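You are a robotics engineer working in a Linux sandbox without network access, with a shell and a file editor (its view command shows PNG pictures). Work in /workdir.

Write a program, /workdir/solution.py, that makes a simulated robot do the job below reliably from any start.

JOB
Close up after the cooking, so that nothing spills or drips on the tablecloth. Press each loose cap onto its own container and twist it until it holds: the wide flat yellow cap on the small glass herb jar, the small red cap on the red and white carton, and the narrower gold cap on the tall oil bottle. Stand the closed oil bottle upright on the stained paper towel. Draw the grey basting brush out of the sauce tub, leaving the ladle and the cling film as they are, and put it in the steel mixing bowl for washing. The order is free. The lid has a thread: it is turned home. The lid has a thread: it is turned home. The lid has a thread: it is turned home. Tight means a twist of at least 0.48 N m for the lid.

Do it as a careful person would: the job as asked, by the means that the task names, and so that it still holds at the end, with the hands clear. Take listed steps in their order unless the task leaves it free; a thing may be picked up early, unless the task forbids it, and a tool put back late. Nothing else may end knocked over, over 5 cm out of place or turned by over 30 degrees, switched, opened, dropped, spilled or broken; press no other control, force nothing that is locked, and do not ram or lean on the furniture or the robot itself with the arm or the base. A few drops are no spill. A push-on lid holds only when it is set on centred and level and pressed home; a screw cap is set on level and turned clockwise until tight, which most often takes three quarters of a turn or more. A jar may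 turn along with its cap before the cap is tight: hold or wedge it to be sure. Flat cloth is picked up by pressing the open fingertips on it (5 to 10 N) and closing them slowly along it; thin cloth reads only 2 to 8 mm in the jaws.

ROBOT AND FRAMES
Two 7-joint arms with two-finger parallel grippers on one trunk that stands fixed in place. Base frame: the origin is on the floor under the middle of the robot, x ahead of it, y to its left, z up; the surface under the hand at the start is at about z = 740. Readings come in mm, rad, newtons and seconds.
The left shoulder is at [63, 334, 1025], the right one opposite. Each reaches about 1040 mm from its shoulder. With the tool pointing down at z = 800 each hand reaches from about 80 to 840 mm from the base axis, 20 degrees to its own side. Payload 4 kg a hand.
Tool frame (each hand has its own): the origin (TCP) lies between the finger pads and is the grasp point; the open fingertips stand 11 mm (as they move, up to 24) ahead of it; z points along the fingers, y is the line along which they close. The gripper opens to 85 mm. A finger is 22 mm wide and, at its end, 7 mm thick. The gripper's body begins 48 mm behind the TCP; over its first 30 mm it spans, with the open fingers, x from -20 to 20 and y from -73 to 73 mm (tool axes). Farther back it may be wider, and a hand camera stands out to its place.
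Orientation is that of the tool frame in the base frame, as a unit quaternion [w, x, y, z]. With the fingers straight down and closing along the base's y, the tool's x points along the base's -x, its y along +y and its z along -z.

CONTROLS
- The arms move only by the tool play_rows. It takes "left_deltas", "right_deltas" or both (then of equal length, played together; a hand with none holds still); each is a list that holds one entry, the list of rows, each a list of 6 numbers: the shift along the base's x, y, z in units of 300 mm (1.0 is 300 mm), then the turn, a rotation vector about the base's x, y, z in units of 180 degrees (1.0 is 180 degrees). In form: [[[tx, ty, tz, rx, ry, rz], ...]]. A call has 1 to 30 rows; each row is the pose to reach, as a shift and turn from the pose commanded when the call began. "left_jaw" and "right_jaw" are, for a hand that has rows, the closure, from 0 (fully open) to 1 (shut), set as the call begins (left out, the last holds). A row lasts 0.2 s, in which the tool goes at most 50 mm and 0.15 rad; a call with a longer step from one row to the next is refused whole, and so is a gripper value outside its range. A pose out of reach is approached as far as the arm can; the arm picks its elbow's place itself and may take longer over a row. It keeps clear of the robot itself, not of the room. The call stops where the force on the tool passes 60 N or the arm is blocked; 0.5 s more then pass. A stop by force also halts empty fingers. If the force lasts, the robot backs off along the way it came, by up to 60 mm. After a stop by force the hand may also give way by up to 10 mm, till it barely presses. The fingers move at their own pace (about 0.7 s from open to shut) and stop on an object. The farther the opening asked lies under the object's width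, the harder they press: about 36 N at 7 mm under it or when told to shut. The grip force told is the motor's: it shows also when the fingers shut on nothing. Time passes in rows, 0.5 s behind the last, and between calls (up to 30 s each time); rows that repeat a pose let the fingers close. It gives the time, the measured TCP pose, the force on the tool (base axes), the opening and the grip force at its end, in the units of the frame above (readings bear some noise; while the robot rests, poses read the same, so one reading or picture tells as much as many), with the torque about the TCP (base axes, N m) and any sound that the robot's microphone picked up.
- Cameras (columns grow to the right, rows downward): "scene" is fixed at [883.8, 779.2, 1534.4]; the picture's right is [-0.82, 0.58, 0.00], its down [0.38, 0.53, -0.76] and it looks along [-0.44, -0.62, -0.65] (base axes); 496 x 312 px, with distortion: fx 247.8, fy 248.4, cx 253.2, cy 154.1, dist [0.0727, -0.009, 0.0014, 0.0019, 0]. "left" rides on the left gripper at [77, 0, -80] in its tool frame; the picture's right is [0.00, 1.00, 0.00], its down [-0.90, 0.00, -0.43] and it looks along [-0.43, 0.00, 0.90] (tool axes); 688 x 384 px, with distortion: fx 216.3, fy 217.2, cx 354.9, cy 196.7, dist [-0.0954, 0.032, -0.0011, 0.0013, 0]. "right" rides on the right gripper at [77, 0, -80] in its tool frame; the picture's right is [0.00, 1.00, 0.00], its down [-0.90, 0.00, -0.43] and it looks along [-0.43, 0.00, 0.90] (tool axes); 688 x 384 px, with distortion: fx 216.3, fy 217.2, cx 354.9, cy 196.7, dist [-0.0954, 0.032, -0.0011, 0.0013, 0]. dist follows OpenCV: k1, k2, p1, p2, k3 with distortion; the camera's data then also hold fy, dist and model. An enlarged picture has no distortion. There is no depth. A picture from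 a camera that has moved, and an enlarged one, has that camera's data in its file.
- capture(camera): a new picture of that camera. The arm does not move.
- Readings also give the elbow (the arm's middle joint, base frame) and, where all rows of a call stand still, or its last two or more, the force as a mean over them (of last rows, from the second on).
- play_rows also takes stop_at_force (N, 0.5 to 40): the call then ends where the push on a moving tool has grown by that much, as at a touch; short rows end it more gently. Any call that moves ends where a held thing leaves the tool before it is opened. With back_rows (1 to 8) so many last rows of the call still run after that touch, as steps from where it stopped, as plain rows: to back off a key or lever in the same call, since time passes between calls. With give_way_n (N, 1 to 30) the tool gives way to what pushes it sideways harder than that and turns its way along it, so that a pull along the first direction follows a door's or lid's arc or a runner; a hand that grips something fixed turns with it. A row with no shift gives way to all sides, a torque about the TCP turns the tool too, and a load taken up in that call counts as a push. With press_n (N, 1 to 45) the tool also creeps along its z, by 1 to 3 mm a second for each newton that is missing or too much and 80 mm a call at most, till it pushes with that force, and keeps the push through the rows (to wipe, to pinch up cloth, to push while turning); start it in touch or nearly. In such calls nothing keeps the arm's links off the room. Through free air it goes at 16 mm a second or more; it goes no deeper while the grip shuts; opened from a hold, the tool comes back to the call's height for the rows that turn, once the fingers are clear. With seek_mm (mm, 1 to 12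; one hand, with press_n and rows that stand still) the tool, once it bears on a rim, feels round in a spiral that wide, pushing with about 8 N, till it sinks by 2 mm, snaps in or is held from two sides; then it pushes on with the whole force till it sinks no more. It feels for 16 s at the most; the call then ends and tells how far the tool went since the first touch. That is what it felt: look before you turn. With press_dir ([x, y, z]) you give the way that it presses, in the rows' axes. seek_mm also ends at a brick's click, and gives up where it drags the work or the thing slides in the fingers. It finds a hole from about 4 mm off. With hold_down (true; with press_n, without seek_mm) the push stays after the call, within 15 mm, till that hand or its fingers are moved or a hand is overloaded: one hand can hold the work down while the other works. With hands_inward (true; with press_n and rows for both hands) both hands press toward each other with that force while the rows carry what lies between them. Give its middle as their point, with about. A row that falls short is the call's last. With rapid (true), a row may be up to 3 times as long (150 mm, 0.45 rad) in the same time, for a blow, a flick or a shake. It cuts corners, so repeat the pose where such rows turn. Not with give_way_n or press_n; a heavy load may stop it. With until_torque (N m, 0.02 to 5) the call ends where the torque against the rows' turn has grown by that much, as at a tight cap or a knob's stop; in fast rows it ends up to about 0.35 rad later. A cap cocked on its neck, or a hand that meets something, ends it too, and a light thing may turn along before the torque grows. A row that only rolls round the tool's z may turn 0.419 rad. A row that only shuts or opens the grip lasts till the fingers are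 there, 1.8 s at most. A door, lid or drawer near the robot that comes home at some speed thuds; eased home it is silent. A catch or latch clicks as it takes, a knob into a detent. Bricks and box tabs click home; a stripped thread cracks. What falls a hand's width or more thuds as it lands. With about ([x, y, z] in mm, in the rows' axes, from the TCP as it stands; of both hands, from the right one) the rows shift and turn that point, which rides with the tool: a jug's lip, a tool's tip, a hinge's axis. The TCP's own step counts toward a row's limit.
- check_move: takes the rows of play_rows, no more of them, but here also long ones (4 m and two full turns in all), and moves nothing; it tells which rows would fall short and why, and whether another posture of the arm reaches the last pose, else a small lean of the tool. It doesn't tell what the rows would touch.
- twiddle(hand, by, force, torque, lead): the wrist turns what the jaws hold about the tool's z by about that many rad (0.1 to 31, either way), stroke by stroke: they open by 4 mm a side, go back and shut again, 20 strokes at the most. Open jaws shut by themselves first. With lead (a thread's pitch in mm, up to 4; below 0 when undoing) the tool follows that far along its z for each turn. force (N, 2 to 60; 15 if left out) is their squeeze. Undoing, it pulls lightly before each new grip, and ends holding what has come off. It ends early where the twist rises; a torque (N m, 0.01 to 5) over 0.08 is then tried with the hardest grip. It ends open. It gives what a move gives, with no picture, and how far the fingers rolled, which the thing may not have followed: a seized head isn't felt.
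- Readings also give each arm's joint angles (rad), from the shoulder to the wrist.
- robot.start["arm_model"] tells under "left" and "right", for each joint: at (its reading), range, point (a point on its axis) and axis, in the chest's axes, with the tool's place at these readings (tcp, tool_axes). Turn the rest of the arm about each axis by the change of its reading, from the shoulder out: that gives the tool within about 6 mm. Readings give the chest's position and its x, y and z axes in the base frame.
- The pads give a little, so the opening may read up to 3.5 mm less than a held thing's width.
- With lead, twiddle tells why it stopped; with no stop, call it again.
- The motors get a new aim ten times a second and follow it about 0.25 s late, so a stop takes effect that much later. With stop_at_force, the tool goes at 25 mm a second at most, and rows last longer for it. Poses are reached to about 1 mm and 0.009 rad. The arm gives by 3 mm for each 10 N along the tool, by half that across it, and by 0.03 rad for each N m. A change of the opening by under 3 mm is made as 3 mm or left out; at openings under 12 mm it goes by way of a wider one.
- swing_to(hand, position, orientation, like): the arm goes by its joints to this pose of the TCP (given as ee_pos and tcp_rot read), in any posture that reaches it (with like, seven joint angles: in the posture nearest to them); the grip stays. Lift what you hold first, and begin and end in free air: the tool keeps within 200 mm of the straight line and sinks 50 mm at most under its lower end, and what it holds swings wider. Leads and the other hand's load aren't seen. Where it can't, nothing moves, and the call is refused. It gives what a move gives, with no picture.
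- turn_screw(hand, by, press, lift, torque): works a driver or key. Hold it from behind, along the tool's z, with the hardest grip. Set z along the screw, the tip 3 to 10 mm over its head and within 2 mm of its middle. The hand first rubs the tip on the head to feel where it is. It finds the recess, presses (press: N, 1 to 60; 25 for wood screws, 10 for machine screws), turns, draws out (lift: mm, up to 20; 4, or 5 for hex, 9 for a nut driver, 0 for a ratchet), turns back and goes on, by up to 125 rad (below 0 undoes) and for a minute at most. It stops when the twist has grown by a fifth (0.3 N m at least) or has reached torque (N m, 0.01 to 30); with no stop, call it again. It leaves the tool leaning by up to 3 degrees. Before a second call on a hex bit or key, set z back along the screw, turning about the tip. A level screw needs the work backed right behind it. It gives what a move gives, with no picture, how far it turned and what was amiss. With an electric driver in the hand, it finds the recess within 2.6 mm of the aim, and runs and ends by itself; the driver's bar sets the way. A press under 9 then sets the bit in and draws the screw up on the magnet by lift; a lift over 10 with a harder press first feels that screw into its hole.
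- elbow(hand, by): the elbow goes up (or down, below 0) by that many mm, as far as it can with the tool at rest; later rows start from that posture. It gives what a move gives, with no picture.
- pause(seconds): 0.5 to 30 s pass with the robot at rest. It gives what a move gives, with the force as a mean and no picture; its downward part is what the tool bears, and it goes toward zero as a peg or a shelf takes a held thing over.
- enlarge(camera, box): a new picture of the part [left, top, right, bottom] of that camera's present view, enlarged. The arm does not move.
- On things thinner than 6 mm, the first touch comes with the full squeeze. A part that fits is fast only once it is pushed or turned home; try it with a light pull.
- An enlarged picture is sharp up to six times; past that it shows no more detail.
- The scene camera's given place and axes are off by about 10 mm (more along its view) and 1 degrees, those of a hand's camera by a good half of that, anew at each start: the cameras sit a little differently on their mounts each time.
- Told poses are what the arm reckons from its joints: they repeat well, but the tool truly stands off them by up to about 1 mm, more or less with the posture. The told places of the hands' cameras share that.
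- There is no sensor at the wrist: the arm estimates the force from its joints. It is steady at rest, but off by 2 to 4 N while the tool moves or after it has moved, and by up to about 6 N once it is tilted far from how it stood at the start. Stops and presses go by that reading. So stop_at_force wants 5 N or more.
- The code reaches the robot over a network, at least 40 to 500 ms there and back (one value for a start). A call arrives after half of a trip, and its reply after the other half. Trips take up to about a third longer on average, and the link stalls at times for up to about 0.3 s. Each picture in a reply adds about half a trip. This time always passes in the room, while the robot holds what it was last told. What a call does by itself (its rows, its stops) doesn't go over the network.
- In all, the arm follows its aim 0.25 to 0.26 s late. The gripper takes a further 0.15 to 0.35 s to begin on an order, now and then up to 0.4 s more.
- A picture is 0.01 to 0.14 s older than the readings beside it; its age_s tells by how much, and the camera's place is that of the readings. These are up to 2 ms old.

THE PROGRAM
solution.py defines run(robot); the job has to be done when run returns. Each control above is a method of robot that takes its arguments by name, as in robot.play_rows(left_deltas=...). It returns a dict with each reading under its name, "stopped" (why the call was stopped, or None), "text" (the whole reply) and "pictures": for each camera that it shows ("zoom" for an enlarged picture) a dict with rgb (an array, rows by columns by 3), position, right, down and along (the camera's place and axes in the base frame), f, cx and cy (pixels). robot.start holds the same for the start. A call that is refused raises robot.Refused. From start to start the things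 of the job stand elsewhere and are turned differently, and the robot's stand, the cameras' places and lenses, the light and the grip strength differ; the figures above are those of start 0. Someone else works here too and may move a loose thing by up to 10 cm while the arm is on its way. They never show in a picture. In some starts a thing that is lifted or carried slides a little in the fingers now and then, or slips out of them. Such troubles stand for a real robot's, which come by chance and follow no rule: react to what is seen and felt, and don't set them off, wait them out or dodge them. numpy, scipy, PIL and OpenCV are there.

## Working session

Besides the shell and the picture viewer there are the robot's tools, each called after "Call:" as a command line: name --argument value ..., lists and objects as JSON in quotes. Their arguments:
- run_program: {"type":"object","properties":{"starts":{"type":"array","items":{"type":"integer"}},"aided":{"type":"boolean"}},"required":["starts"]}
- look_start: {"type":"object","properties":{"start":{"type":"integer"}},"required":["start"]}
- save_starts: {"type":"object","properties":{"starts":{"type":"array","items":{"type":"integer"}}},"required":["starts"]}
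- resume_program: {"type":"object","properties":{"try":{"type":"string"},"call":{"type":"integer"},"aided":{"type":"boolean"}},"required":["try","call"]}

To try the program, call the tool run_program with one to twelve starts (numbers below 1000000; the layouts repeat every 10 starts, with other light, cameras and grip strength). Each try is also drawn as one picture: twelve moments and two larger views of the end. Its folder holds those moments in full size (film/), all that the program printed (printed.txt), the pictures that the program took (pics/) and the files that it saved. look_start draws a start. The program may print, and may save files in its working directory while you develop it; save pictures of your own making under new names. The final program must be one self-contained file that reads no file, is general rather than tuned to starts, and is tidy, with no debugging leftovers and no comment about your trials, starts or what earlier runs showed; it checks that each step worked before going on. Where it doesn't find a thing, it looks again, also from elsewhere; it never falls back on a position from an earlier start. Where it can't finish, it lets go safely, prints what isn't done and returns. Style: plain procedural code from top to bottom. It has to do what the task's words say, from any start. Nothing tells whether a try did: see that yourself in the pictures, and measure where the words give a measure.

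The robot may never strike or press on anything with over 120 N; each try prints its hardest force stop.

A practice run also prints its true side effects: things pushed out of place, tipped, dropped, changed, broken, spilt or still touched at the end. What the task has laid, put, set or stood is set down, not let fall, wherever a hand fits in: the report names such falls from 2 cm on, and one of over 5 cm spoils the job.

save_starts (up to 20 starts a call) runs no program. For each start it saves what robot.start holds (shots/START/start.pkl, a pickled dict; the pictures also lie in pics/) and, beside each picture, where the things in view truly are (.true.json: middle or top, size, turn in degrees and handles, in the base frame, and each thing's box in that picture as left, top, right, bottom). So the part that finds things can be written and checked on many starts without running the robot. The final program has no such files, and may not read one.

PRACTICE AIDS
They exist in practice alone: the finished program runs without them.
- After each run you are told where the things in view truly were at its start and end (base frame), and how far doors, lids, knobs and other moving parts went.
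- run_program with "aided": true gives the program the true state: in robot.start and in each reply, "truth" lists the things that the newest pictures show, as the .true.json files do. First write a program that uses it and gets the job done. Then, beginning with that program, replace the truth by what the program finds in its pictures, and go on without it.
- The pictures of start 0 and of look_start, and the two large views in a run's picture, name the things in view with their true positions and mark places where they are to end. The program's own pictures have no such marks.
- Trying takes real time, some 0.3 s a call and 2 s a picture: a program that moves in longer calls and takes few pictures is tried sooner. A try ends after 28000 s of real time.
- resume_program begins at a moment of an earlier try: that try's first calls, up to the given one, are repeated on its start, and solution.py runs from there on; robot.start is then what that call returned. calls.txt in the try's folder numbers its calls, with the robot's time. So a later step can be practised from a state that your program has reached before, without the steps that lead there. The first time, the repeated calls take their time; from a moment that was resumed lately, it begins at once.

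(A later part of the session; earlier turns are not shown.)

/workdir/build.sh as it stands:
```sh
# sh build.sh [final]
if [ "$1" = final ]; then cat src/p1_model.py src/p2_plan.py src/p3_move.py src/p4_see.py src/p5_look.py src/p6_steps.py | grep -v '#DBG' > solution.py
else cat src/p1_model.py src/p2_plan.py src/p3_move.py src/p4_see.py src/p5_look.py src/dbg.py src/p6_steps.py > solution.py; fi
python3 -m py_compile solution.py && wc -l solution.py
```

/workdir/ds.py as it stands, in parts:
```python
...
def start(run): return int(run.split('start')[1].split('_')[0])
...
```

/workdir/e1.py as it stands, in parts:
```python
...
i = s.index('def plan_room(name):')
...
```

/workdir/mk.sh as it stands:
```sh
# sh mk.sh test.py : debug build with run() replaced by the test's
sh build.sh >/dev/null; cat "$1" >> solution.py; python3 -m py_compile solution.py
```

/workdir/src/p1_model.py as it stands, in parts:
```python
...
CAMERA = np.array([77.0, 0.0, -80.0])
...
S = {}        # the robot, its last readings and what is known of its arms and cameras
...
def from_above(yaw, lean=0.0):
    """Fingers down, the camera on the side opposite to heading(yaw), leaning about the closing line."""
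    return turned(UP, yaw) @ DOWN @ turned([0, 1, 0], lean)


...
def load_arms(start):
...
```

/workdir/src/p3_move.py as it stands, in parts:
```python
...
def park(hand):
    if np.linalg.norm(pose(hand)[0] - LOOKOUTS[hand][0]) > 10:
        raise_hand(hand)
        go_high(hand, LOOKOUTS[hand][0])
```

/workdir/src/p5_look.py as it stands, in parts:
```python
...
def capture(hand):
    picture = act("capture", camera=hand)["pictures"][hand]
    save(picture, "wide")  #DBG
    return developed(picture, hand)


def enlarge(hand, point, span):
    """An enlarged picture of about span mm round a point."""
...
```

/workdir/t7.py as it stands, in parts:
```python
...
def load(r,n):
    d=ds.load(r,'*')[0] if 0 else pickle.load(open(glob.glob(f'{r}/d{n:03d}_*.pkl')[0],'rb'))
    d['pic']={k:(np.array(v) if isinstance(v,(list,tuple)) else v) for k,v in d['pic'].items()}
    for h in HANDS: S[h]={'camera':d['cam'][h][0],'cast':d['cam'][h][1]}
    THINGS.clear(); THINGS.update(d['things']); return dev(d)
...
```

Call:
run_program --starts '[80,82,83,84,85,86,87,89,91,98,99,77]'

```text
start 80: the program ran to its end; ended at 887 s after 462 calls; force stops 0; side effects: none; picture: runs/030_start80/film.png
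truly, at the start (base frame, mm): spice jar middle [244.0, -149.0, 790.0], turned -22.0 degrees; passata carton middle [419.0, -215.0, 806.0], turned 0.0 degrees; olive oil bottle middle [337.0, -285.0, 884.0], turned -173.0 degrees; stained paper towel middle [358.0, 238.0, 741.0], its own corners [[233.0, 123.0, 740.0], [483.0, 125.0, 741.0], [482.0, 353.0, 740.0], [230.0, 351.0, 740.0]], 100% lying open; basting brush middle [639.0, 443.0, 837.0], turned -11.0 degrees; steel mixing bowl middle [313.0, -490.0, 795.0], turned 4.0 degrees
truly, at the end (base frame, mm): spice jar middle [244.0, -147.0, 790.0], turned -30.0 degrees; passata carton middle [418.0, -214.0, 806.0], turned -3.0 degrees; olive oil bottle middle [355.0, 236.0, 885.0], turned 160.0 degrees; stained paper towel middle [358.0, 238.0, 741.0], its own corners [[233.0, 122.0, 740.0], [483.0, 126.0, 741.0], [482.0, 354.0, 740.0], [230.0, 350.0, 740.0]], 100% lying open; basting brush middle [302.0, -550.0, 827.0], turned -100.0 degrees; steel mixing bowl middle [313.0, -490.0, 795.0], turned 4.0 degrees; lid middle [355.0, 236.0, 1022.0], turned -142.0 degrees; cling film middle [537.0, 411.0, 817.0], turned -7.0 degrees; cast-iron skillet middle [360.0, 570.0, 783.0], turned 73.0 degrees; bacon rasher middle [400.0, 475.0, 765.0]; bacon rasher middle [347.0, 536.0, 765.0]; bacon rasher middle [361.0, 575.0, 764.0]; bacon rasher middle [318.0, 500.0, 765.0]; bacon rasher middle [330.0, 457.0, 764.0]; lid middle [418.0, -214.0, 871.0], turned -154.0 degrees; round wooden board middle [345.0, 508.0, 748.0], turned 20.0 degrees
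The cap of the jar is tight: 0.79 N m after 4.7 rad.
The cap of the carton is tight: 0.97 N m after 4.9 rad.
The cap of the bottle is tight: 0.77 N m after 4.6 rad.
Done.

start 82: the program ran to its end; ended at 798 s after 434 calls; force stops 0; side effects: none; picture: runs/030_start82/film.png
truly, at the start (base frame, mm): spice jar middle [316.0, 14.0, 790.0], turned -137.0 degrees; passata carton middle [373.0, -86.0, 806.0], turned -9.0 degrees; olive oil bottle middle [441.0, -223.0, 884.0], turned -81.0 degrees; stained paper towel middle [408.0, 288.0, 741.0], its own corners [[283.0, 173.0, 740.0], [533.0, 175.0, 741.0], [532.0, 403.0, 740.0], [280.0, 401.0, 740.0]], 100% lying open; basting brush middle [689.0, 493.0, 837.0], turned -11.0 degrees; steel mixing bowl middle [357.0, -475.0, 795.0], turned 171.0 degrees; lid middle [380.0, -150.0, 750.0], turned 0.0 degrees; lid middle [380.0, -30.0, 745.0], turned 0.0 degrees; lid middle [380.0, 70.0, 749.0], turned 0.0 degrees
truly, at the end (base frame, mm): spice jar middle [317.0, 13.0, 790.0], turned -137.0 degrees; passata carton middle [372.0, -85.0, 806.0], turned -9.0 degrees; olive oil bottle middle [402.0, 290.0, 885.0], turned -89.0 degrees; stained paper towel middle [411.0, 290.0, 741.0], its own corners [[288.0, 174.0, 740.0], [537.0, 179.0, 741.0], [535.0, 407.0, 740.0], [283.0, 402.0, 740.0]], 100% lying open; basting brush middle [370.0, -537.0, 827.0], turned -80.0 degrees; steel mixing bowl middle [357.0, -475.0, 795.0], turned 171.0 degrees; lid middle [402.0, 290.0, 1022.0], turned 65.0 degrees; cling film middle [587.0, 461.0, 817.0], turned -7.0 degrees; cast-iron skillet middle [410.0, 620.0, 783.0], turned 73.0 degrees; bacon rasher middle [380.0, 507.0, 764.0];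 bacon rasher middle [368.0, 550.0, 765.0]; bacon rasher middle [450.0, 525.0, 765.0]; bacon rasher middle [397.0, 586.0, 765.0]; bacon rasher middle [411.0, 625.0, 764.0]; round wooden board middle [395.0, 558.0, 748.0], turned 20.0 degrees
The cap of the jar is tight: 0.80 N m after 4.6 rad.
The cap of the carton is tight: 0.90 N m after 4.9 rad.
The cap of the bottle is tight: 0.75 N m after 5.2 rad.
Done.

start 83: the program ran to its end; ended at 866 s after 419 calls; force stops 0; side effects: none; picture: runs/030_start83/film.png
truly, at the start (base frame, mm): spice jar middle [248.0, -180.0, 790.0], turned -1.0 degrees; passata carton middle [390.0, -132.0, 806.0], turned -89.0 degrees; olive oil bottle middle [268.0, -439.0, 884.0], turned -24.0 degrees; stained paper towel middle [358.0, 188.0, 741.0], its own corners [[233.0, 73.0, 740.0], [483.0, 75.0, 741.0], [482.0, 303.0, 740.0], [230.0, 301.0, 740.0]], 100% lying open; basting brush middle [639.0, 393.0, 837.0], turned -11.0 degrees; steel mixing bowl middle [348.0, -651.0, 795.0], turned -174.0 degrees; lid middle [330.0, -250.0, 750.0], turned 0.0 degrees; lid middle [330.0, -30.0, 749.0], turned 0.0 degrees; piece of mozzarella middle [594.0, -75.0, 754.0], turned 167.0 degrees; piece of mozzarella middle [573.0, -141.0, 754.0], turned 114.0 degrees
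truly, at the end (base frame, mm): spice jar middle [247.0, -180.0, 790.0], turned -1.0 degrees; passata carton middle [391.0, -132.0, 806.0], turned -89.0 degrees; olive oil bottle middle [348.0, 184.0, 885.0], turned -1.0 degrees; stained paper towel middle [358.0, 188.0, 741.0], its own corners [[234.0, 73.0, 740.0], [483.0, 76.0, 741.0], [483.0, 304.0, 740.0], [231.0, 301.0, 740.0]], 100% lying open; basting brush middle [361.0, -711.0, 827.0], turned -79.0 degrees; steel mixing bowl middle [348.0, -650.0, 795.0], turned -174.0 degrees; lid middle [348.0, 184.0, 1022.0], turned -124.0 degrees; cling film middle [537.0, 361.0, 817.0], turned -7.0 degrees; cast-iron skillet middle [360.0, 520.0, 783.0], turned 73.0 degrees; bacon rasher middle [361.0, 525.0, 764.0]; bacon rasher middle [347.0, 486.0, 765.0]; bacon rasher middle [400.0, 425.0, 765.0]; bacon rasher middle [318.0, 450.0, 765.0]; bacon rasher middle [330.0, 407.0, 764.0]; round wooden board middle [345.0, 458.0, 748.0], turned 20.0 degrees
truly, parts that move: pepper mill top turns from 0 (shut) to 360 (open) degrees: 0 at the start, 0 to 0 on the way, 0 at the end; kitchen scale tare button slides from 0 (shut) to 2 (open) mm: -0 at the start, -0 to -0 on the way, -0 at the end
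The cap of the jar is tight: 0.84 N m after 4.6 rad.
The cap of the carton is tight: 0.80 N m after 5.1 rad.
The cap of the bottle is tight: 0.81 N m after 4.7 rad.
Looking again: the bottle no longer hangs free in the fingers.
Done.

start 84: the program ran to its end; ended at 831 s after 461 calls; force stops 0; side effects: none; picture: runs/030_start84/film.png
truly, at the start (base frame, mm): spice jar middle [444.0, -62.0, 790.0], turned -18.0 degrees; passata carton middle [308.0, -64.0, 806.0], turned 167.0 degrees; olive oil bottle middle [370.0, -230.0, 884.0], turned 86.0 degrees; stained paper towel middle [408.0, 288.0, 741.0], its own corners [[283.0, 173.0, 740.0], [533.0, 175.0, 741.0], [532.0, 403.0, 740.0], [280.0, 401.0, 740.0]], 100% lying open; basting brush middle [689.0, 493.0, 837.0], turned -11.0 degrees; steel mixing bowl middle [392.0, -478.0, 795.0], turned 82.0 degrees; lid middle [380.0, 70.0, 749.0], turned 0.0 degrees; clean paper towel middle [428.0, 255.0, 740.0], its own corners [[314.0, 140.0, 740.0], [542.0, 140.0, 740.0], [542.0, 370.0, 740.0], [314.0, 370.0, 740.0]], 100% lying open; lid middle [380.0, -150.0, 750.0], turned 0.0 degrees; lid middle [380.0, -30.0, 745.0], turned 0.0 degrees; glass bowl middle [633.0, 271.0, 783.0], turned 0.0 degrees; egg yolk middle [607.0, 260.0, 749.0]; piece of mozzarella middle [644.0, 25.0, 754.0], turned 167.0 degrees
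truly, at the end (base frame, mm): spice jar middle [445.0, -58.0, 790.0], turned -18.0 degrees; passata carton middle [308.0, -65.0, 806.0], turned 167.0 degrees; olive oil bottle middle [405.0, 288.0, 885.0], turned 90.0 degrees; stained paper towel middle [409.0, 288.0, 741.0], its own corners [[284.0, 173.0, 740.0], [533.0, 174.0, 741.0], [534.0, 402.0, 740.0], [282.0, 401.0, 740.0]], 100% lying open; basting brush middle [403.0, -536.0, 827.0], turned -79.0 degrees; steel mixing bowl middle [392.0, -478.0, 795.0], turned 82.0 degrees; lid middle [405.0, 288.0, 1022.0], turned 144.0 degrees; cling film middle [587.0, 461.0, 817.0], turned -7.0 degrees; cast-iron skillet middle [410.0, 620.0, 783.0], turned 73.0 degrees; bacon rasher middle [380.0, 507.0, 764.0]; bacon rasher middle [368.0, 550.0, 765.0]; bacon rasher middle [450.0, 525.0, 765.0]; bacon rasher middle [397.0, 586.0, 765.0]; bacon rasher middle [411.0, 625.0, 764.0]; round wooden board middle [395.0, 558.0, 748.0], turned 20.0 degrees
The cap of the jar is tight: 0.88 N m after 4.7 rad.
The cap of the carton is tight: 0.85 N m after 4.9 rad.
The cap of the bottle is tight: 0.82 N m after 5.1 rad.
Done.

start 85: the program ran to its end; ended at 1050 s after 521 calls; force stops 0; side effects: none; picture: runs/030_start85/film.png
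truly, at the start (base frame, mm): spice jar middle [248.0, -51.0, 790.0], turned 111.0 degrees; passata carton middle [404.0, -38.0, 806.0], turned -120.0 degrees; olive oil bottle middle [286.0, -297.0, 884.0], turned -30.0 degrees; stained paper towel middle [358.0, 238.0, 741.0], its own corners [[233.0, 123.0, 740.0], [483.0, 125.0, 741.0], [482.0, 353.0, 740.0], [230.0, 351.0, 740.0]], 100% lying open; basting brush middle [639.0, 443.0, 837.0], turned -11.0 degrees; steel mixing bowl middle [315.0, -559.0, 795.0], turned 171.0 degrees; lid middle [330.0, 20.0, 749.0], turned 0.0 degrees; lid middle [330.0, -80.0, 745.0], turned 0.0 degrees
truly, at the end (base frame, mm): spice jar middle [246.0, -51.0, 790.0], turned 110.0 degrees; passata carton middle [404.0, -38.0, 806.0], turned -120.0 degrees; olive oil bottle middle [353.0, 241.0, 885.0], turned -1.0 degrees; stained paper towel middle [361.0, 239.0, 741.0], its own corners [[239.0, 121.0, 740.0], [488.0, 129.0, 741.0], [483.0, 357.0, 740.0], [231.0, 349.0, 740.0]], 100% lying open; basting brush middle [304.0, -620.0, 827.0], turned -100.0 degrees; steel mixing bowl middle [315.0, -559.0, 795.0], turned 171.0 degrees; lid middle [353.0, 241.0, 1022.0], turned 137.0 degrees; cling film middle [537.0, 411.0, 817.0], turned -7.0 degrees; cast-iron skillet middle [360.0, 570.0, 783.0], turned 73.0 degrees; bacon rasher middle [400.0, 475.0, 765.0]; bacon rasher middle [347.0, 536.0, 765.0]; bacon rasher middle [361.0, 575.0, 764.0]; bacon rasher middle [318.0, 500.0, 765.0]; bacon rasher middle [330.0, 457.0, 764.0]; round wooden board middle [345.0, 508.0, 748.0], turned 20.0 degrees
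truly, parts that move: kitchen scale tare button slides from 0 (shut) to 2 (open) mm: -0 at the start, -0 to -0 on the way, -0 at the end
The cap of the jar is tight: 0.80 N m after 4.6 rad.
Looking again: the red cap does not go over the neck of the carton.
The cap of the carton is tight: 0.91 N m after 4.9 rad.
The cap of the bottle is tight: 0.78 N m after 4.7 rad.
Looking again: the bottle no longer hangs free in the fingers.
Done.

start 86: the program ran to its end; ended at 1037 s after 466 calls; force stops 0; side effects: none; picture: runs/030_start86/film.png
truly, at the start (base frame, mm): spice jar middle [388.0, -91.0, 790.0], turned -69.0 degrees; passata carton middle [271.0, -173.0, 806.0], turned -79.0 degrees; olive oil bottle middle [334.0, -276.0, 884.0], turned 14.0 degrees; stained paper towel middle [358.0, 238.0, 741.0], its own corners [[233.0, 123.0, 740.0], [483.0, 125.0, 741.0], [482.0, 353.0, 740.0], [230.0, 351.0, 740.0]], 100% lying open; basting brush middle [639.0, 443.0, 837.0], turned -11.0 degrees; steel mixing bowl middle [353.0, -538.0, 795.0], turned 180.0 degrees; lid middle [330.0, 20.0, 749.0], turned 0.0 degrees; piece of mozzarella middle [594.0, -25.0, 754.0], turned 167.0 degrees; piece of mozzarella middle [573.0, -91.0, 754.0], turned 114.0 degrees; lid middle [330.0, -80.0, 745.0], turned 0.0 degrees; glass bowl middle [583.0, 221.0, 783.0], turned 0.0 degrees; piece of mozzarella middle [634.0, -73.0, 754.0], turned 160.0 degrees; basil leaf middle [604.0, -109.0, 752.0], turned 140.0 degrees; piece of mozzarella middle [659.0, -9.0, 754.0], turned 3.0 degrees; margherita pizza middle [640.0, -75.0, 750.0], turned 40.0 degrees; basil leaf middle [666.0, -45.0, 752.0], turned 130.0 degrees
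truly, at the end (base frame, mm): spice jar middle [387.0, -89.0, 790.0], turned -75.0 degrees; passata carton middle [271.0, -175.0, 806.0], turned -79.0 degrees; olive oil bottle middle [359.0, 234.0, 885.0], turned -40.0 degrees; stained paper towel middle [358.0, 238.0, 741.0], its own corners [[234.0, 122.0, 740.0], [483.0, 126.0, 741.0], [482.0, 354.0, 740.0], [230.0, 350.0, 740.0]], 100% lying open; basting brush middle [363.0, -596.0, 828.0], turned -80.0 degrees; steel mixing bowl middle [353.0, -538.0, 795.0], turned -179.0 degrees; lid middle [359.0, 234.0, 1022.0], turned -171.0 degrees; cling film middle [537.0, 411.0, 817.0], turned -7.0 degrees; cast-iron skillet middle [360.0, 570.0, 783.0], turned 73.0 degrees; bacon rasher middle [400.0, 475.0, 765.0]; bacon rasher middle [347.0, 536.0, 765.0]; bacon rasher middle [361.0, 575.0, 764.0]; bacon rasher middle [318.0, 500.0, 765.0]; bacon rasher middle [330.0, 457.0, 764.0]; round wooden board middle [345.0, 508.0, 748.0], turned 20.0 degrees
The cap of the jar is tight: 0.81 N m after 4.7 rad.
The cap of the carton is tight: 0.98 N m after 4.9 rad.
The cap of the bottle is tight: 0.77 N m after 4.9 rad.
Done.

start 87: the program ran to its end; ended at 764 s after 402 calls; force stops 0; side effects: none; picture: runs/030_start87/film.png
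truly, at the start (base frame, mm): spice jar middle [530.0, -122.0, 790.0], turned 30.0 degrees; passata carton middle [349.0, -287.0, 806.0], turned -158.0 degrees; olive oil bottle middle [526.0, -240.0, 884.0], turned -84.0 degrees; stained paper towel middle [458.0, 238.0, 741.0], its own corners [[333.0, 123.0, 740.0], [583.0, 125.0, 741.0], [582.0, 353.0, 740.0], [330.0, 351.0, 740.0]], 100% lying open; basting brush middle [739.0, 443.0, 837.0], turned -11.0 degrees; steel mixing bowl middle [428.0, -612.0, 795.0], turned 173.0 degrees
truly, at the end (base frame, mm): spice jar middle [530.0, -122.0, 790.0], turned 30.0 degrees; passata carton middle [351.0, -286.0, 806.0], turned -160.0 degrees; olive oil bottle middle [450.0, 249.0, 885.0], turned -89.0 degrees; stained paper towel middle [463.0, 242.0, 741.0], its own corners [[340.0, 125.0, 740.0], [590.0, 131.0, 741.0], [586.0, 359.0, 740.0], [334.0, 353.0, 740.0]], 100% lying open; basting brush middle [440.0, -673.0, 827.0], turned -80.0 degrees; steel mixing bowl middle [428.0, -612.0, 795.0], turned 174.0 degrees; lid middle [450.0, 249.0, 1022.0], turned 51.0 degrees; lid middle [351.0, -286.0, 871.0], turned -130.0 degrees; cast-iron skillet middle [460.0, 570.0, 783.0], turned 73.0 degrees; bacon rasher middle [418.0, 500.0, 765.0]; bacon rasher middle [447.0, 536.0, 765.0]; bacon rasher middle [430.0, 457.0, 764.0]; bacon rasher middle [461.0, 575.0, 764.0]; bacon rasher middle [500.0, 475.0, 765.0]; cling film middle [637.0, 411.0, 817.0], turned -7.0 degrees; round wooden board middle [445.0, 508.0, 748.0], turned 20.0 degrees
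The cap of the jar is tight: 0.81 N m after 4.7 rad.
The cap of the carton is tight: 0.94 N m after 4.8 rad.
The cap of the bottle is tight: 0.80 N m after 4.8 rad.
Done.

start 89: the program ran to its end; ended at 1011 s after 484 calls; force stops 0; side effects: none; picture: runs/030_start89/film.png
truly, at the start (base frame, mm): spice jar middle [378.0, -140.0, 790.0], turned 41.0 degrees; passata carton middle [460.0, -140.0, 806.0], turned 0.0 degrees; olive oil bottle middle [377.0, -314.0, 884.0], turned 20.0 degrees; stained paper towel middle [408.0, 238.0, 741.0], its own corners [[283.0, 123.0, 740.0], [533.0, 125.0, 741.0], [532.0, 353.0, 740.0], [280.0, 351.0, 740.0]], 100% lying open; basting brush middle [689.0, 443.0, 837.0], turned -11.0 degrees; steel mixing bowl middle [397.0, -516.0, 795.0], turned -83.0 degrees; lid middle [380.0, -200.0, 750.0], turned 0.0 degrees
truly, at the end (base frame, mm): spice jar middle [377.0, -140.0, 790.0], turned 42.0 degrees; passata carton middle [461.0, -139.0, 806.0], turned 0.0 degrees; olive oil bottle middle [399.0, 236.0, 885.0], turned 0.0 degrees; stained paper towel middle [408.0, 239.0, 741.0], its own corners [[285.0, 122.0, 740.0], [534.0, 127.0, 741.0], [531.0, 355.0, 740.0], [279.0, 350.0, 740.0]], 100% lying open; basting brush middle [408.0, -578.0, 827.0], turned -80.0 degrees; steel mixing bowl middle [397.0, -516.0, 795.0], turned -83.0 degrees; lid middle [399.0, 236.0, 1022.0], turned 157.0 degrees; cast-iron skillet middle [410.0, 570.0, 783.0], turned 73.0 degrees; cling film middle [587.0, 411.0, 817.0], turned -7.0 degrees; bacon rasher middle [397.0, 536.0, 765.0]; bacon rasher middle [368.0, 500.0, 765.0]; bacon rasher middle [411.0, 575.0, 764.0]; bacon rasher middle [450.0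, 475.0, 765.0]; bacon rasher middle [380.0, 457.0, 764.0]; round wooden board middle [395.0, 508.0, 748.0], turned 20.0 degrees
The cap of the jar is tight: 0.88 N m after 4.6 rad.
The cap of the carton is tight: 0.81 N m after 5.0 rad.
The cap of the bottle is tight: 0.69 N m after 5.3 rad.
Done.

start 91: the program ran to its end; ended at 958 s after 505 calls; force stops 0; side effects: paper towel was pushed out of place; picture: runs/030_start91/film.png
truly, at the start (base frame, mm): spice jar middle [368.0, -206.0, 790.0], turned -68.0 degrees; passata carton middle [519.0, -216.0, 806.0], turned -134.0 degrees; olive oil bottle middle [508.0, -356.0, 884.0], turned -141.0 degrees; stained paper towel middle [458.0, 188.0, 741.0], its own corners [[333.0, 73.0, 740.0], [583.0, 75.0, 741.0], [582.0, 303.0, 740.0], [330.0, 301.0, 740.0]], 100% lying open; basting brush middle [739.0, 393.0, 837.0], turned -11.0 degrees; steel mixing bowl middle [419.0, -608.0, 795.0], turned -101.0 degrees
truly, at the end (base frame, mm): spice jar middle [369.0, -204.0, 790.0], turned -74.0 degrees; passata carton middle [520.0, -216.0, 806.0], turned -137.0 degrees; olive oil bottle middle [445.0, 195.0, 885.0], turned 180.0 degrees; stained paper towel middle [477.0, 118.0, 741.0], its own corners [[351.0, 5.0, 741.0], [601.0, 3.0, 740.0], [604.0, 231.0, 741.0], [352.0, 233.0, 740.0]], 100% lying open; basting brush middle [431.0, -669.0, 827.0], turned -79.0 degrees; steel mixing bowl middle [419.0, -608.0, 795.0], turned -101.0 degrees; lid middle [445.0, 195.0, 1022.0], turned 55.0 degrees; cast-iron skillet middle [460.0, 520.0, 783.0], turned 73.0 degrees; bacon rasher middle [447.0, 486.0, 765.0]; bacon rasher middle [461.0, 525.0, 764.0]; bacon rasher middle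 [418.0, 450.0, 765.0]; bacon rasher middle [430.0, 407.0, 764.0]; bacon rasher middle [500.0, 425.0, 765.0]; round wooden board middle [445.0, 458.0, 748.0], turned 20.0 degrees; cling film middle [637.0, 361.0, 817.0], turned -7.0 degrees
Looking again: right hand: stopped in row 4 (right hand): the held thing left the tool; the commanded pose is now the measured one.
The cap of the jar is tight: 0.82 N m after 4.7 rad.
The cap of the carton is tight: 0.92 N m after 4.9 rad.
The cap of the bottle is tight: 0.72 N m after 5.1 rad.
Looking again: the bottle no longer hangs free in the fingers.
Done.

start 98: the program ran to its end; ended at 786 s after 445 calls; force stops 0; side effects: none; picture: runs/030_start98/film.png
truly, at the start (base frame, mm): spice jar middle [319.0, -84.0, 790.0], turned -123.0 degrees; passata carton middle [460.0, -90.0, 806.0], turned 0.0 degrees; olive oil bottle middle [435.0, -233.0, 884.0], turned -164.0 degrees; stained paper towel middle [408.0, 288.0, 741.0], its own corners [[283.0, 173.0, 740.0], [533.0, 175.0, 741.0], [532.0, 403.0, 740.0], [280.0, 401.0, 740.0]], 100% lying open; basting brush middle [689.0, 493.0, 837.0], turned -11.0 degrees; steel mixing bowl middle [385.0, -477.0, 795.0], turned -8.0 degrees; lid middle [380.0, 70.0, 749.0], turned 0.0 degrees; lid middle [380.0, -30.0, 745.0], turned 0.0 degrees; lid middle [380.0, -150.0, 750.0], turned 0.0 degrees; clean paper towel middle [428.0, 255.0, 740.0], its own corners [[314.0, 140.0, 740.0], [542.0, 140.0, 740.0], [542.0, 370.0, 740.0], [314.0, 370.0, 740.0]], 100% lying open
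truly, at the end (base frame, mm): spice jar middle [319.0, -84.0, 790.0], turned -124.0 degrees; passata carton middle [461.0, -89.0, 806.0], turned 0.0 degrees; olive oil bottle middle [403.0, 290.0, 885.0], turned -179.0 degrees; stained paper towel middle [412.0, 290.0, 741.0], its own corners [[287.0, 175.0, 740.0], [536.0, 176.0, 741.0], [537.0, 404.0, 740.0], [285.0, 403.0, 740.0]], 100% lying open; basting brush middle [399.0, -539.0, 827.0], turned -80.0 degrees; steel mixing bowl middle [385.0, -477.0, 795.0], turned -8.0 degrees; lid middle [403.0, 290.0, 1022.0], turned 163.0 degrees; cling film middle [587.0, 461.0, 817.0], turned -7.0 degrees; cast-iron skillet middle [410.0, 620.0, 783.0], turned 73.0 degrees; bacon rasher middle [380.0, 507.0, 764.0]; bacon rasher middle [368.0, 550.0, 765.0]; bacon rasher middle [450.0, 525.0, 765.0]; bacon rasher middle [397.0, 586.0, 765.0]; bacon rasher middle [411.0, 625.0, 764.0]; round wooden board middle [395.0, 558.0, 748.0], turned 20.0 degrees
The cap of the jar is tight: 0.87 N m after 4.6 rad.
The cap of the carton is tight: 1.00 N m after 4.8 rad.
The cap of the bottle is tight: 0.76 N m after 4.7 rad.
Done.

start 99: the program ran to its end; ended at 1146 s after 538 calls; force stops 0; side effects: none; picture: runs/030_start99/film.png
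truly, at the start (base frame, mm): spice jar middle [378.0, -140.0, 790.0], turned 41.0 degrees; passata carton middle [460.0, -140.0, 806.0], turned 0.0 degrees; olive oil bottle middle [377.0, -314.0, 884.0], turned 20.0 degrees; stained paper towel middle [408.0, 238.0, 741.0], its own corners [[283.0, 123.0, 740.0], [533.0, 125.0, 741.0], [532.0, 353.0, 740.0], [280.0, 351.0, 740.0]], 100% lying open; basting brush middle [689.0, 443.0, 837.0], turned -11.0 degrees; steel mixing bowl middle [397.0, -516.0, 795.0], turned -83.0 degrees; lid middle [380.0, 20.0, 749.0], turned 0.0 degrees
truly, at the end (base frame, mm): spice jar middle [377.0, -141.0, 790.0], turned 42.0 degrees; passata carton middle [459.0, -139.0, 806.0], turned -5.0 degrees; olive oil bottle middle [401.0, 242.0, 885.0], turned 0.0 degrees; stained paper towel middle [408.0, 237.0, 741.0], its own corners [[283.0, 122.0, 740.0], [533.0, 123.0, 741.0], [534.0, 351.0, 740.0], [282.0, 350.0, 740.0]], 100% lying open; basting brush middle [408.0, -578.0, 827.0], turned -81.0 degrees; steel mixing bowl middle [397.0, -516.0, 795.0], turned -84.0 degrees; lid middle [401.0, 242.0, 1022.0], turned 155.0 degrees; cast-iron skillet middle [410.0, 570.0, 783.0], turned 73.0 degrees; cling film middle [587.0, 411.0, 817.0], turned -7.0 degrees; bacon rasher middle [397.0, 536.0, 765.0]; bacon rasher middle [368.0, 500.0, 765.0]; bacon rasher middle [411.0, 575.0, 764.0]; bacon rasher middle [450.0, 475.0, 765.0]; bacon rasher middle [380.0, 457.0, 764.0]; round wooden board middle [395.0, 508.0, 748.0], turned 20.0 degrees
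The cap of the jar is tight: 0.80 N m after 4.6 rad.
The cap of the carton is tight: 1.00 N m after 4.9 rad.
The cap of the bottle is tight: 0.78 N m after 4.7 rad.
Looking again: the bottle no longer hangs free in the fingers.
Done.

start 77: the program ran to its end; ended at 762 s after 398 calls; force stops 0; side effects: none; picture: runs/030_start77/film.png
truly, at the start (base frame, mm): spice jar middle [530.0, -122.0, 790.0], turned 30.0 degrees; passata carton middle [349.0, -287.0, 806.0], turned -158.0 degrees; olive oil bottle middle [526.0, -240.0, 884.0], turned -84.0 degrees; stained paper towel middle [458.0, 238.0, 741.0], its own corners [[333.0, 123.0, 740.0], [583.0, 125.0, 741.0], [582.0, 353.0, 740.0], [330.0, 351.0, 740.0]], 100% lying open; basting brush middle [739.0, 443.0, 837.0], turned -11.0 degrees; steel mixing bowl middle [428.0, -612.0, 795.0], turned 173.0 degrees; lid middle [430.0, 20.0, 749.0], turned 0.0 degrees
truly, at the end (base frame, mm): spice jar middle [531.0, -122.0, 790.0], turned 30.0 degrees; passata carton middle [350.0, -287.0, 806.0], turned -160.0 degrees; olive oil bottle middle [454.0, 240.0, 885.0], turned -88.0 degrees; stained paper towel middle [463.0, 241.0, 741.0], its own corners [[338.0, 126.0, 740.0], [587.0, 128.0, 741.0], [588.0, 356.0, 740.0], [336.0, 354.0, 740.0]], 100% lying open; basting brush middle [439.0, -668.0, 829.0], turned -80.0 degrees; steel mixing bowl middle [428.0, -612.0, 795.0], turned 173.0 degrees; lid middle [454.0, 240.0, 1022.0], turned 44.0 degrees; lid middle [350.0, -287.0, 871.0], turned -130.0 degrees; cast-iron skillet middle [460.0, 570.0, 783.0], turned 73.0 degrees; bacon rasher middle [418.0, 500.0, 765.0]; bacon rasher middle [447.0, 536.0, 765.0]; bacon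 rasher middle [430.0, 457.0, 764.0]; bacon rasher middle [461.0, 575.0, 764.0]; bacon rasher middle [500.0, 475.0, 765.0]; cling film middle [637.0, 411.0, 817.0], turned -7.0 degrees; round wooden board middle [445.0, 508.0, 748.0], turned 20.0 degrees
The cap of the jar is tight: 0.76 N m after 4.5 rad.
The cap of the carton is tight: 0.83 N m after 4.8 rad.
The cap of the bottle is tight: 0.68 N m after 5.2 rad.
Done.
```

```bash
cd /workdir; md5sum solution.py; ls runs/030_start91 runs/030_start91/film; ls runs/030_start91/pics | wc -l; ls runs/030_start91/pics | grep -v json | tr '\n' ' '
```

```text
c2f3148fef1e6a98946b9f257be54059  solution.py
runs/030_start91:
calls.txt
film
film.png
pics
printed.txt
solution.py

runs/030_start91/film:
00_0s.png
01_35s.png
02_74s.png
03_108s.png
04_155s.png
05_218s.png
06_343s.png
07_474s.png
08_615s.png
09_724s.png
10_861s.png
11_958s.png
202
000_left.png 000_right.png 000_scene.png 004_left.png 008_left.png 013_right.png 018_right.png 022_right.png 028_zoom.png 030_zoom.png 034_zoom.png 036_zoom.png 043_zoom.png 046_zoom.png 050_zoom.png 052_zoom.png 057_left.png 061_left.png 064_right.png 068_right.png 072_right.png 075_zoom.png 077_zoom.png 079_zoom.png 082_right.png 084_zoom.png 087_zoom.png 089_zoom.png 092_right.png 097_zoom.png 099_zoom.png 125_zoom.png 128_zoom.png 144_left.png 147_left.png 149_right.png 153_right.png 156_right.png 158_right.png 161_zoom.png 163_zoom.png 177_right.png 185_right.png 188_left.png 192_left.png 194_right.png 197_right.png 201_right.png 203_zoom.png 214_zoom.png 216_zoom.png 218_zoom.png 224_zoom.png 269_zoom.png 279_left.png 282_left.png 285_right.png 289_right.png 292_right.png 294_zoom.png 306_zoom.png 308_zoom.png 310_zoom.png 316_zoom.png 355_zoom.png 362_left.png 365_left.png 368_right.png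 370_right.png 373_right.png 375_zoom.png 392_zoom.png 394_zoom.png 404_zoom.png 407_zoom.png 409_zoom.png 415_zoom.png 456_zoom.png 466_left.png 469_left.png 471_right.png 475_right.png 478_right.png 480_zoom.png 482_zoom.png 484_zoom.png 511_zoom.png 513_left.png 516_left.png 518_right.png 521_right.png 524_right.png 526_zoom.png 542_zoom.png 545_left.png 548_left.png 550_right.png 552_right.png 555_right.png 557_zoom.png 559_zoom.png 
```

View /workdir/runs/030_start91/film.png

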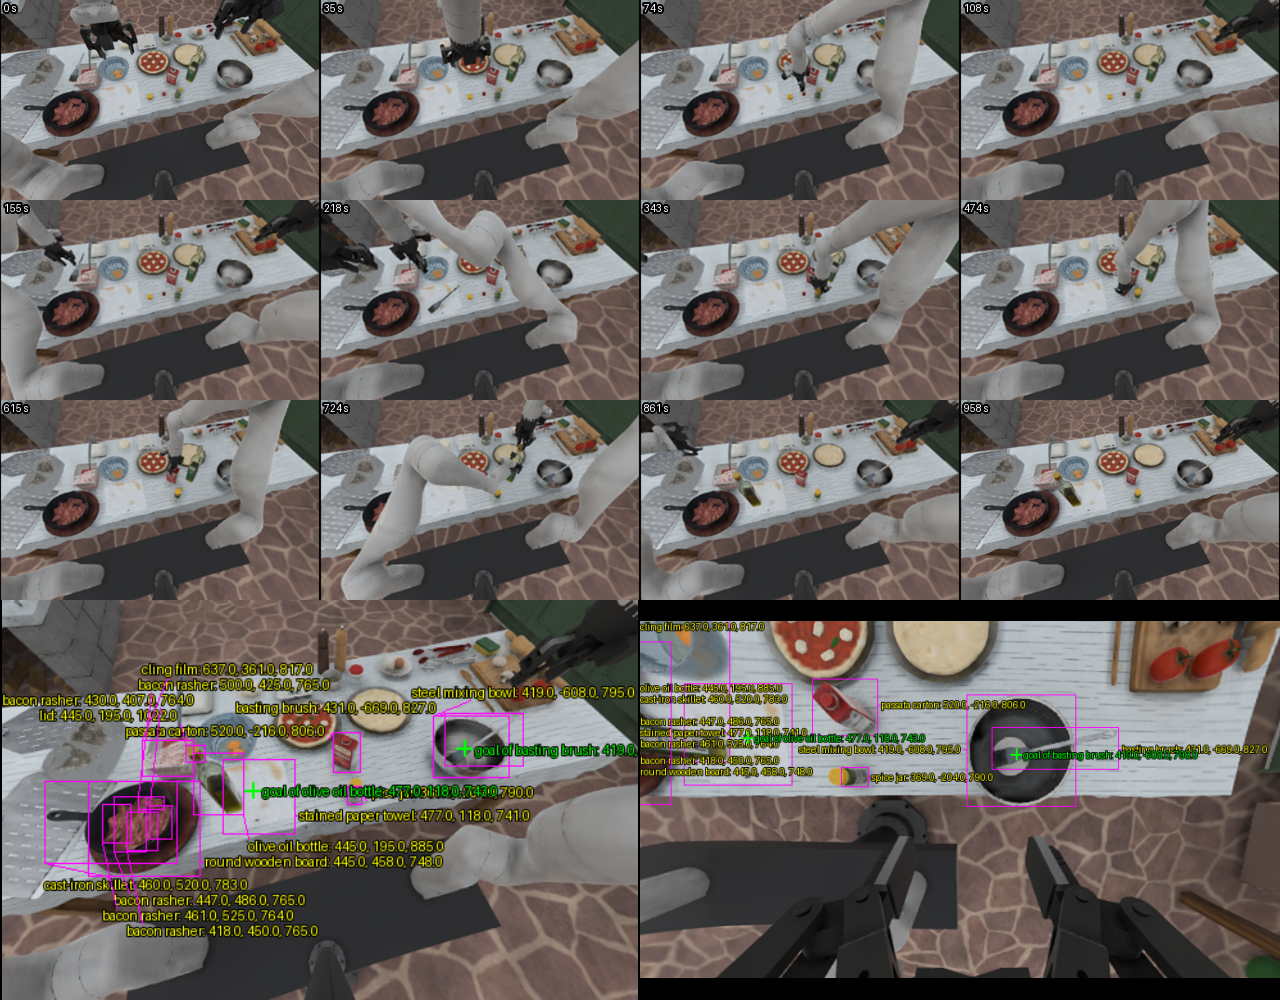

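```bash
cd /workdir && cat > ortho.py <<'EOF'
import sys,json,cv2,numpy as np
run=sys.argv[1]; x0,x1,y0,y1=map(float,sys.argv[2].split(',')); ims=[]
for n in sys.argv[3:]:
    im=cv2.imread(f'{run}/pics/{n}.png'); j=json.load(open(f'{run}/pics/{n}.json'))
    xs=np.arange(x1,x0,-1.2); ys=np.arange(y1,y0,-1.2)
    P=np.stack(np.broadcast_arrays(xs[:,None],ys,741.),-1)-np.array(j['position'])
    s=P@np.array([j['right'],j['down'],j['along']]).T; x,y=s[...,0]/s[...,2],s[...,1]/s[...,2]
    if j.get('dist'):
        k1,k2,p1,p2,_=j['dist']; r2=x*x+y*y; g=1+k1*r2+k2*r2*r2; x,y=x*g,y*g
    o=cv2.remap(im,np.stack([j['cx']+j['f']*x,j['cy']+j.get('fy',j['f'])*y],-1).astype(np.float32),None,cv2.INTER_LINEAR)
    o=np.clip((o.astype(float)-90)*1.8,0,255).astype(np.uint8)
    cv2.putText(o,n,(4,14),0,.45,(0,0,255),1); ims.append(o)
while len(ims)%4: ims.append(np.zeros_like(ims[0]))
cv2.imwrite('o.png',np.vstack([np.hstack(ims[i:i+4]) for i in range(0,len(ims),4)]))
EOF
cat runs/030_start91/pics/013_right.json | head -c 500; python3 ortho.py runs/030_start91 290,650,-80,380 004_left 057_left 097_zoom 125_zoom 144_left 161_zoom 188_left 279_left 362_left 466_left 513_left 545_left
```

```text
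{"position": [370.2, -499.8, 1277.4], "right": [-0.0005, -1.0, 0.0037], "down": [-0.9898, 0.001, 0.1425], "along": [-0.1425, -0.0036, -0.9898], "f": 216.3, "cx": 354.9, "cy": 196.7, "fy": 217.2, "dist": [-0.0954, 0.032, -0.0011, 0.0013, 0], "model": "radial", "age_s": 0.032}
```

View /workdir/o.png

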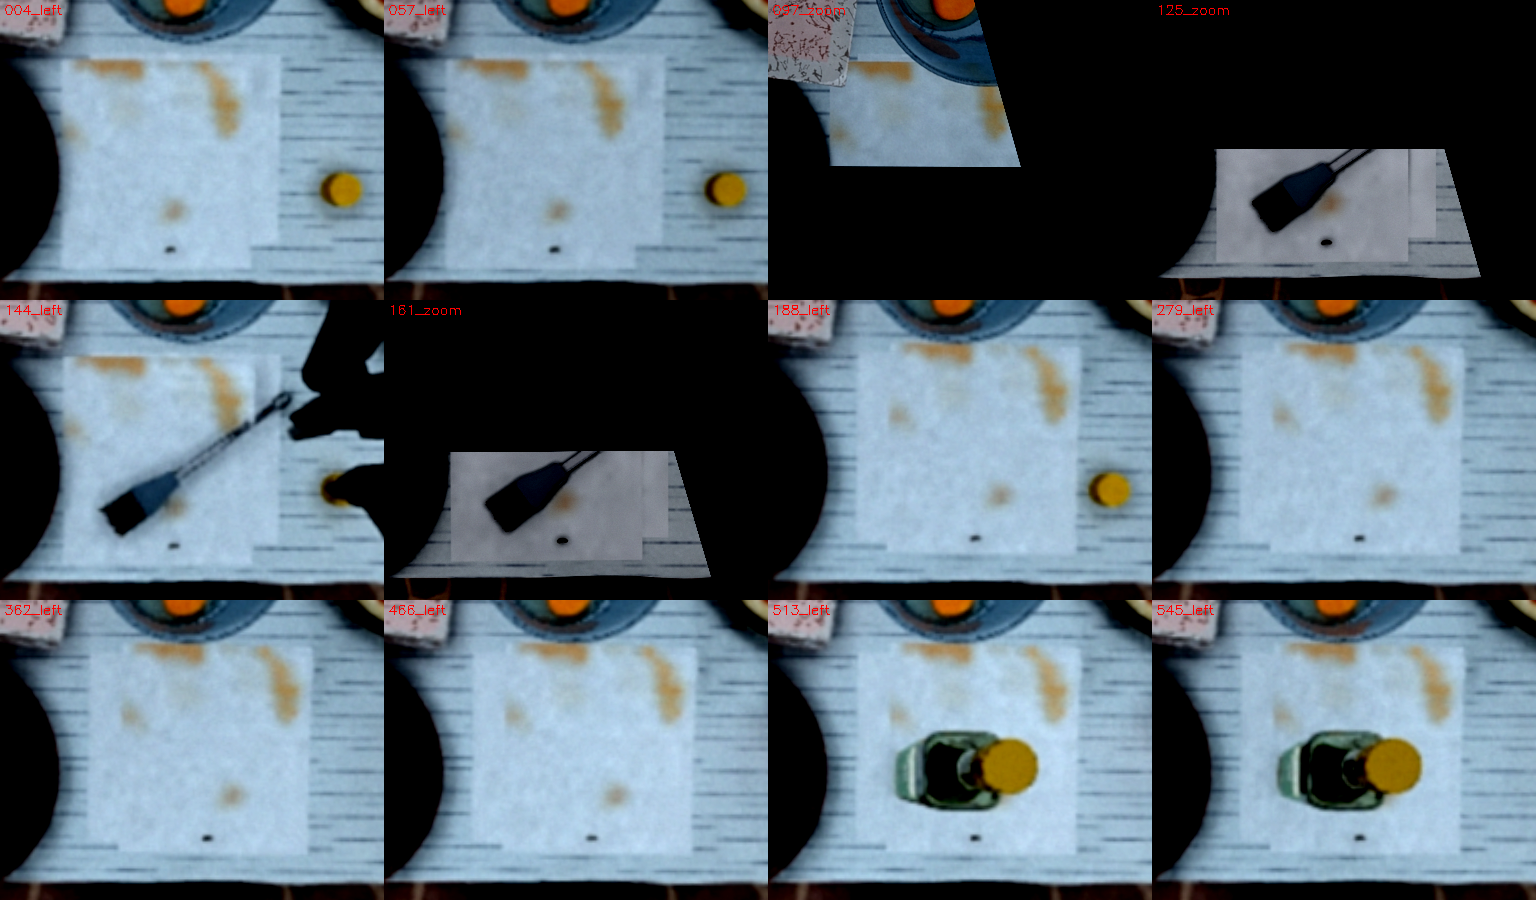

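```bash
cd /workdir && cp solution.py final_030.py && sed -n '125,142p;160,186p' runs/030_start91/calls.txt | tr '\n' ';'; cat > solution.py <<'EOF'
import numpy as np, cv2
def run(robot):
    print(robot.start["right_ee_pos"], robot.start["right_width"], robot.start["right_wrist_force"])
    r = robot.capture(camera="scene")
    t = r["truth"]
    t = t["things"] if isinstance(t, dict) else t
    for o in t:
        if "towel" in o["name"] or "brush" in o["name"]:
            print({k: v for k, v in o.items() if k not in ("box", "corners")})
    robot.enlarge(camera="scene", box=[120, 90, 280, 210])
    robot.capture(camera="right")
EOF
```

```text
125 237.8 s capture;126 240.3 s play_rows;127 240.5 s capture;128 247.1 s play_rows;129 247.3 s enlarge;130 249.2 s play_rows;131 249.4 s enlarge;132 251.9 s play_rows;133 254.4 s play_rows;134 255.8 s play_rows;135 258.8 s play_rows;136 259.6 s play_rows;137 260.6 s play_rows;138 261.4 s play_rows;139 262.9 s play_rows;140 264.5 s play_rows;141 266.0 s play_rows;142 271.5 s play_rows;160 300.0 s play_rows;161 302.1 s swing_to;162 302.4 s capture;163 305.1 s play_rows;164 307.7 s swing_to;165 307.9 s capture;166 311.8 s play_rows;167 311.9 s enlarge;168 313.6 s play_rows;169 315.4 s play_rows;170 316.9 s play_rows;171 318.7 s play_rows;172 319.6 s play_rows;173 320.5 s play_rows;174 321.4 s play_rows;175 323.4 s play_rows;176 324.7 s play_rows;177 324.9 s enlarge;178 327.6 s play_rows;179 327.8 s enlarge;180 330.3 s play_rows;181 330.5 s enlarge;182 332.8 s play_rows;183 333.7 s play_rows;184 334.6 s play_rows;185 335.6 s play_rows;186 337.2 s play_rows;
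```

Call:
resume_program --try "030_start91" --call 141 --aided true

```text
start 91: the program ran to its end; ended at 267 s after 3 calls; force stops 0; side effects: paper towel was pushed out of place; basting brush is still touched; picture: runs/031_start91/film.png
truly, at the start (base frame, mm): spice jar middle [368.0, -206.0, 790.0], turned -68.0 degrees; passata carton middle [519.0, -216.0, 806.0], turned -134.0 degrees; olive oil bottle middle [508.0, -356.0, 884.0], turned -141.0 degrees; stained paper towel middle [458.0, 188.0, 741.0], its own corners [[333.0, 73.0, 740.0], [583.0, 75.0, 741.0], [582.0, 303.0, 740.0], [330.0, 301.0, 740.0]], 100% lying open; basting brush middle [739.0, 393.0, 837.0], turned -11.0 degrees; steel mixing bowl middle [419.0, -608.0, 795.0], turned -101.0 degrees
truly, at the end (base frame, mm): spice jar middle [368.0, -206.0, 790.0], turned -68.0 degrees; passata carton middle [519.0, -216.0, 806.0], turned -134.0 degrees; olive oil bottle middle [508.0, -356.0, 884.0], turned -141.0 degrees; stained paper towel middle [477.0, 118.0, 741.0], its own corners [[351.0, 5.0, 741.0], [601.0, 3.0, 740.0], [604.0, 231.0, 741.0], [352.0, 233.0, 740.0]], 100% lying open; basting brush middle [464.0, 136.0, 879.0], turned -55.0 degrees; steel mixing bowl middle [419.0, -608.0, 795.0], turned -101.0 degrees; clean paper towel middle [478.0, 155.0, 740.0], its own corners [[364.0, 40.0, 740.0], [592.0, 40.0, 740.0], [592.0, 270.0, 740.0], [364.0, 270.0, 740.0]], 100% lying open; burnt crumb middle [370.0, 126.0, 743.0], turned 94.0 degrees; lid middle [430.0, -30.0, 749.0], turned 0.0 degrees; egg yolk middle [657.0, 160.0, 749.0]; glass bowl middle [683.0, 171.0, 783.0], turned 0.0 degrees; cling film middle [637.0, 361.0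, 817.0], turned -7.0 degrees; bacon rasher middle [430.0, 407.0, 764.0]; egg yolk middle [699.0, 172.0, 749.0]; bacon rasher middle [500.0, 425.0, 765.0]; sauce tub middle [671.0, 357.0, 785.0], turned -7.0 degrees
[449.4, 155.8, 897.3] 10.4 [1.0, 0.4, -2.2]
{'name': 'stained paper towel', 'centre': [475.0, 121.0, 751.0], 'top_z': 819.0, 'own_corners': [[349.0, 9.0, 756.0], [584.0, 28.0, 819.0], [604.0, 231.0, 741.0], [352.0, 233.0, 740.0]], 'lies_open': 0.93}
{'name': 'basting brush', 'centre': [464.0, 136.0, 879.0], 'size': [270.0, 41.0, 18.0], 'yaw': -55.0, 'tilt': 1, 'foot_top_z': [869.0, 890.0]}
{'name': 'clean paper towel', 'centre': [478.0, 155.0, 740.0], 'top_z': 740.0, 'own_corners': [[364.0, 40.0, 740.0], [592.0, 40.0, 740.0], [592.0, 270.0, 740.0], [364.0, 270.0, 740.0]], 'lies_open': 1.0}
```

```bash
cd /workdir; python3 - <<'EOF'
import cv2,numpy as np
ims=[cv2.imread(f'runs/030_start91/pics/{n}.png') for n in ('125_zoom','128_zoom','161_zoom','163_zoom')]
ims=[cv2.resize(i,(700,int(700*i.shape[0]/i.shape[1]))) for i in ims]; h=max(i.shape[0] for i in ims)
ims=[np.pad(i,((0,h-i.shape[0]),(0,0),(0,0))) for i in ims]
cv2.imwrite('o.png',np.vstack([np.hstack(ims[:2]),np.hstack(ims[2:])]))
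EOF
```

```text
(no output)
```

View /workdir/o.png

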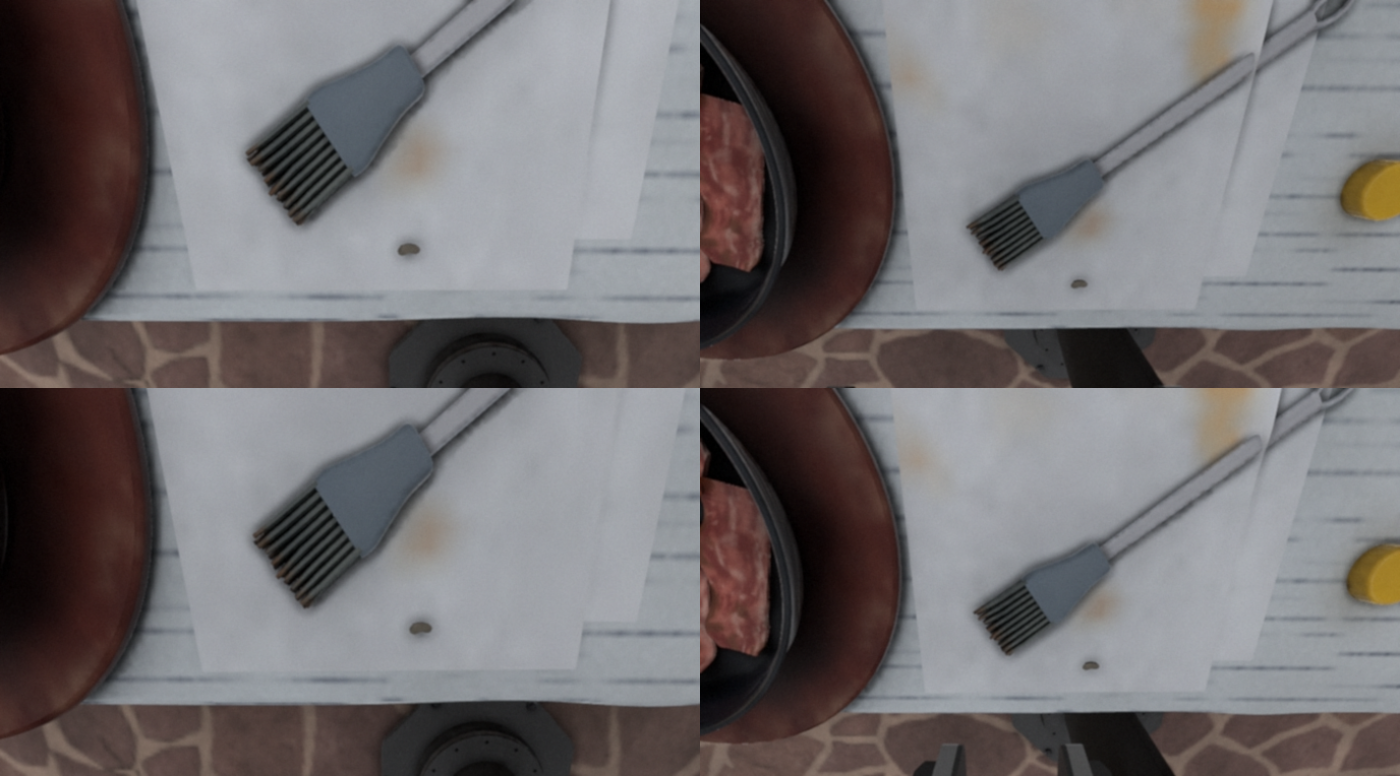

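```bash
cd /workdir && cat > x1.py <<'EOF'


def run(robot):
    S.update(robot=robot, now=robot.start, edge=215.0, middle=0.0, wary=False, calibrated=False,
             capped={}, upright={}, turned={}, homes={}, done=set())
    load_arms(robot.start)
    park("right")
    aim = np.array([358.0, 238, 740])
    for yaw, off in ((np.pi, (-40, 0)), (np.pi, (-40, -170)), (np.pi, (-40, 150)), (np.pi / 2, (0, -230))):
        rot = from_above(yaw)
        go("left", aim + [off[0], off[1], 330] - rot @ CAMERA, rot)
        enlarge("left", aim, 300)
EOF
sh mk.sh x1.py; echo ok
```

```text
ok
```

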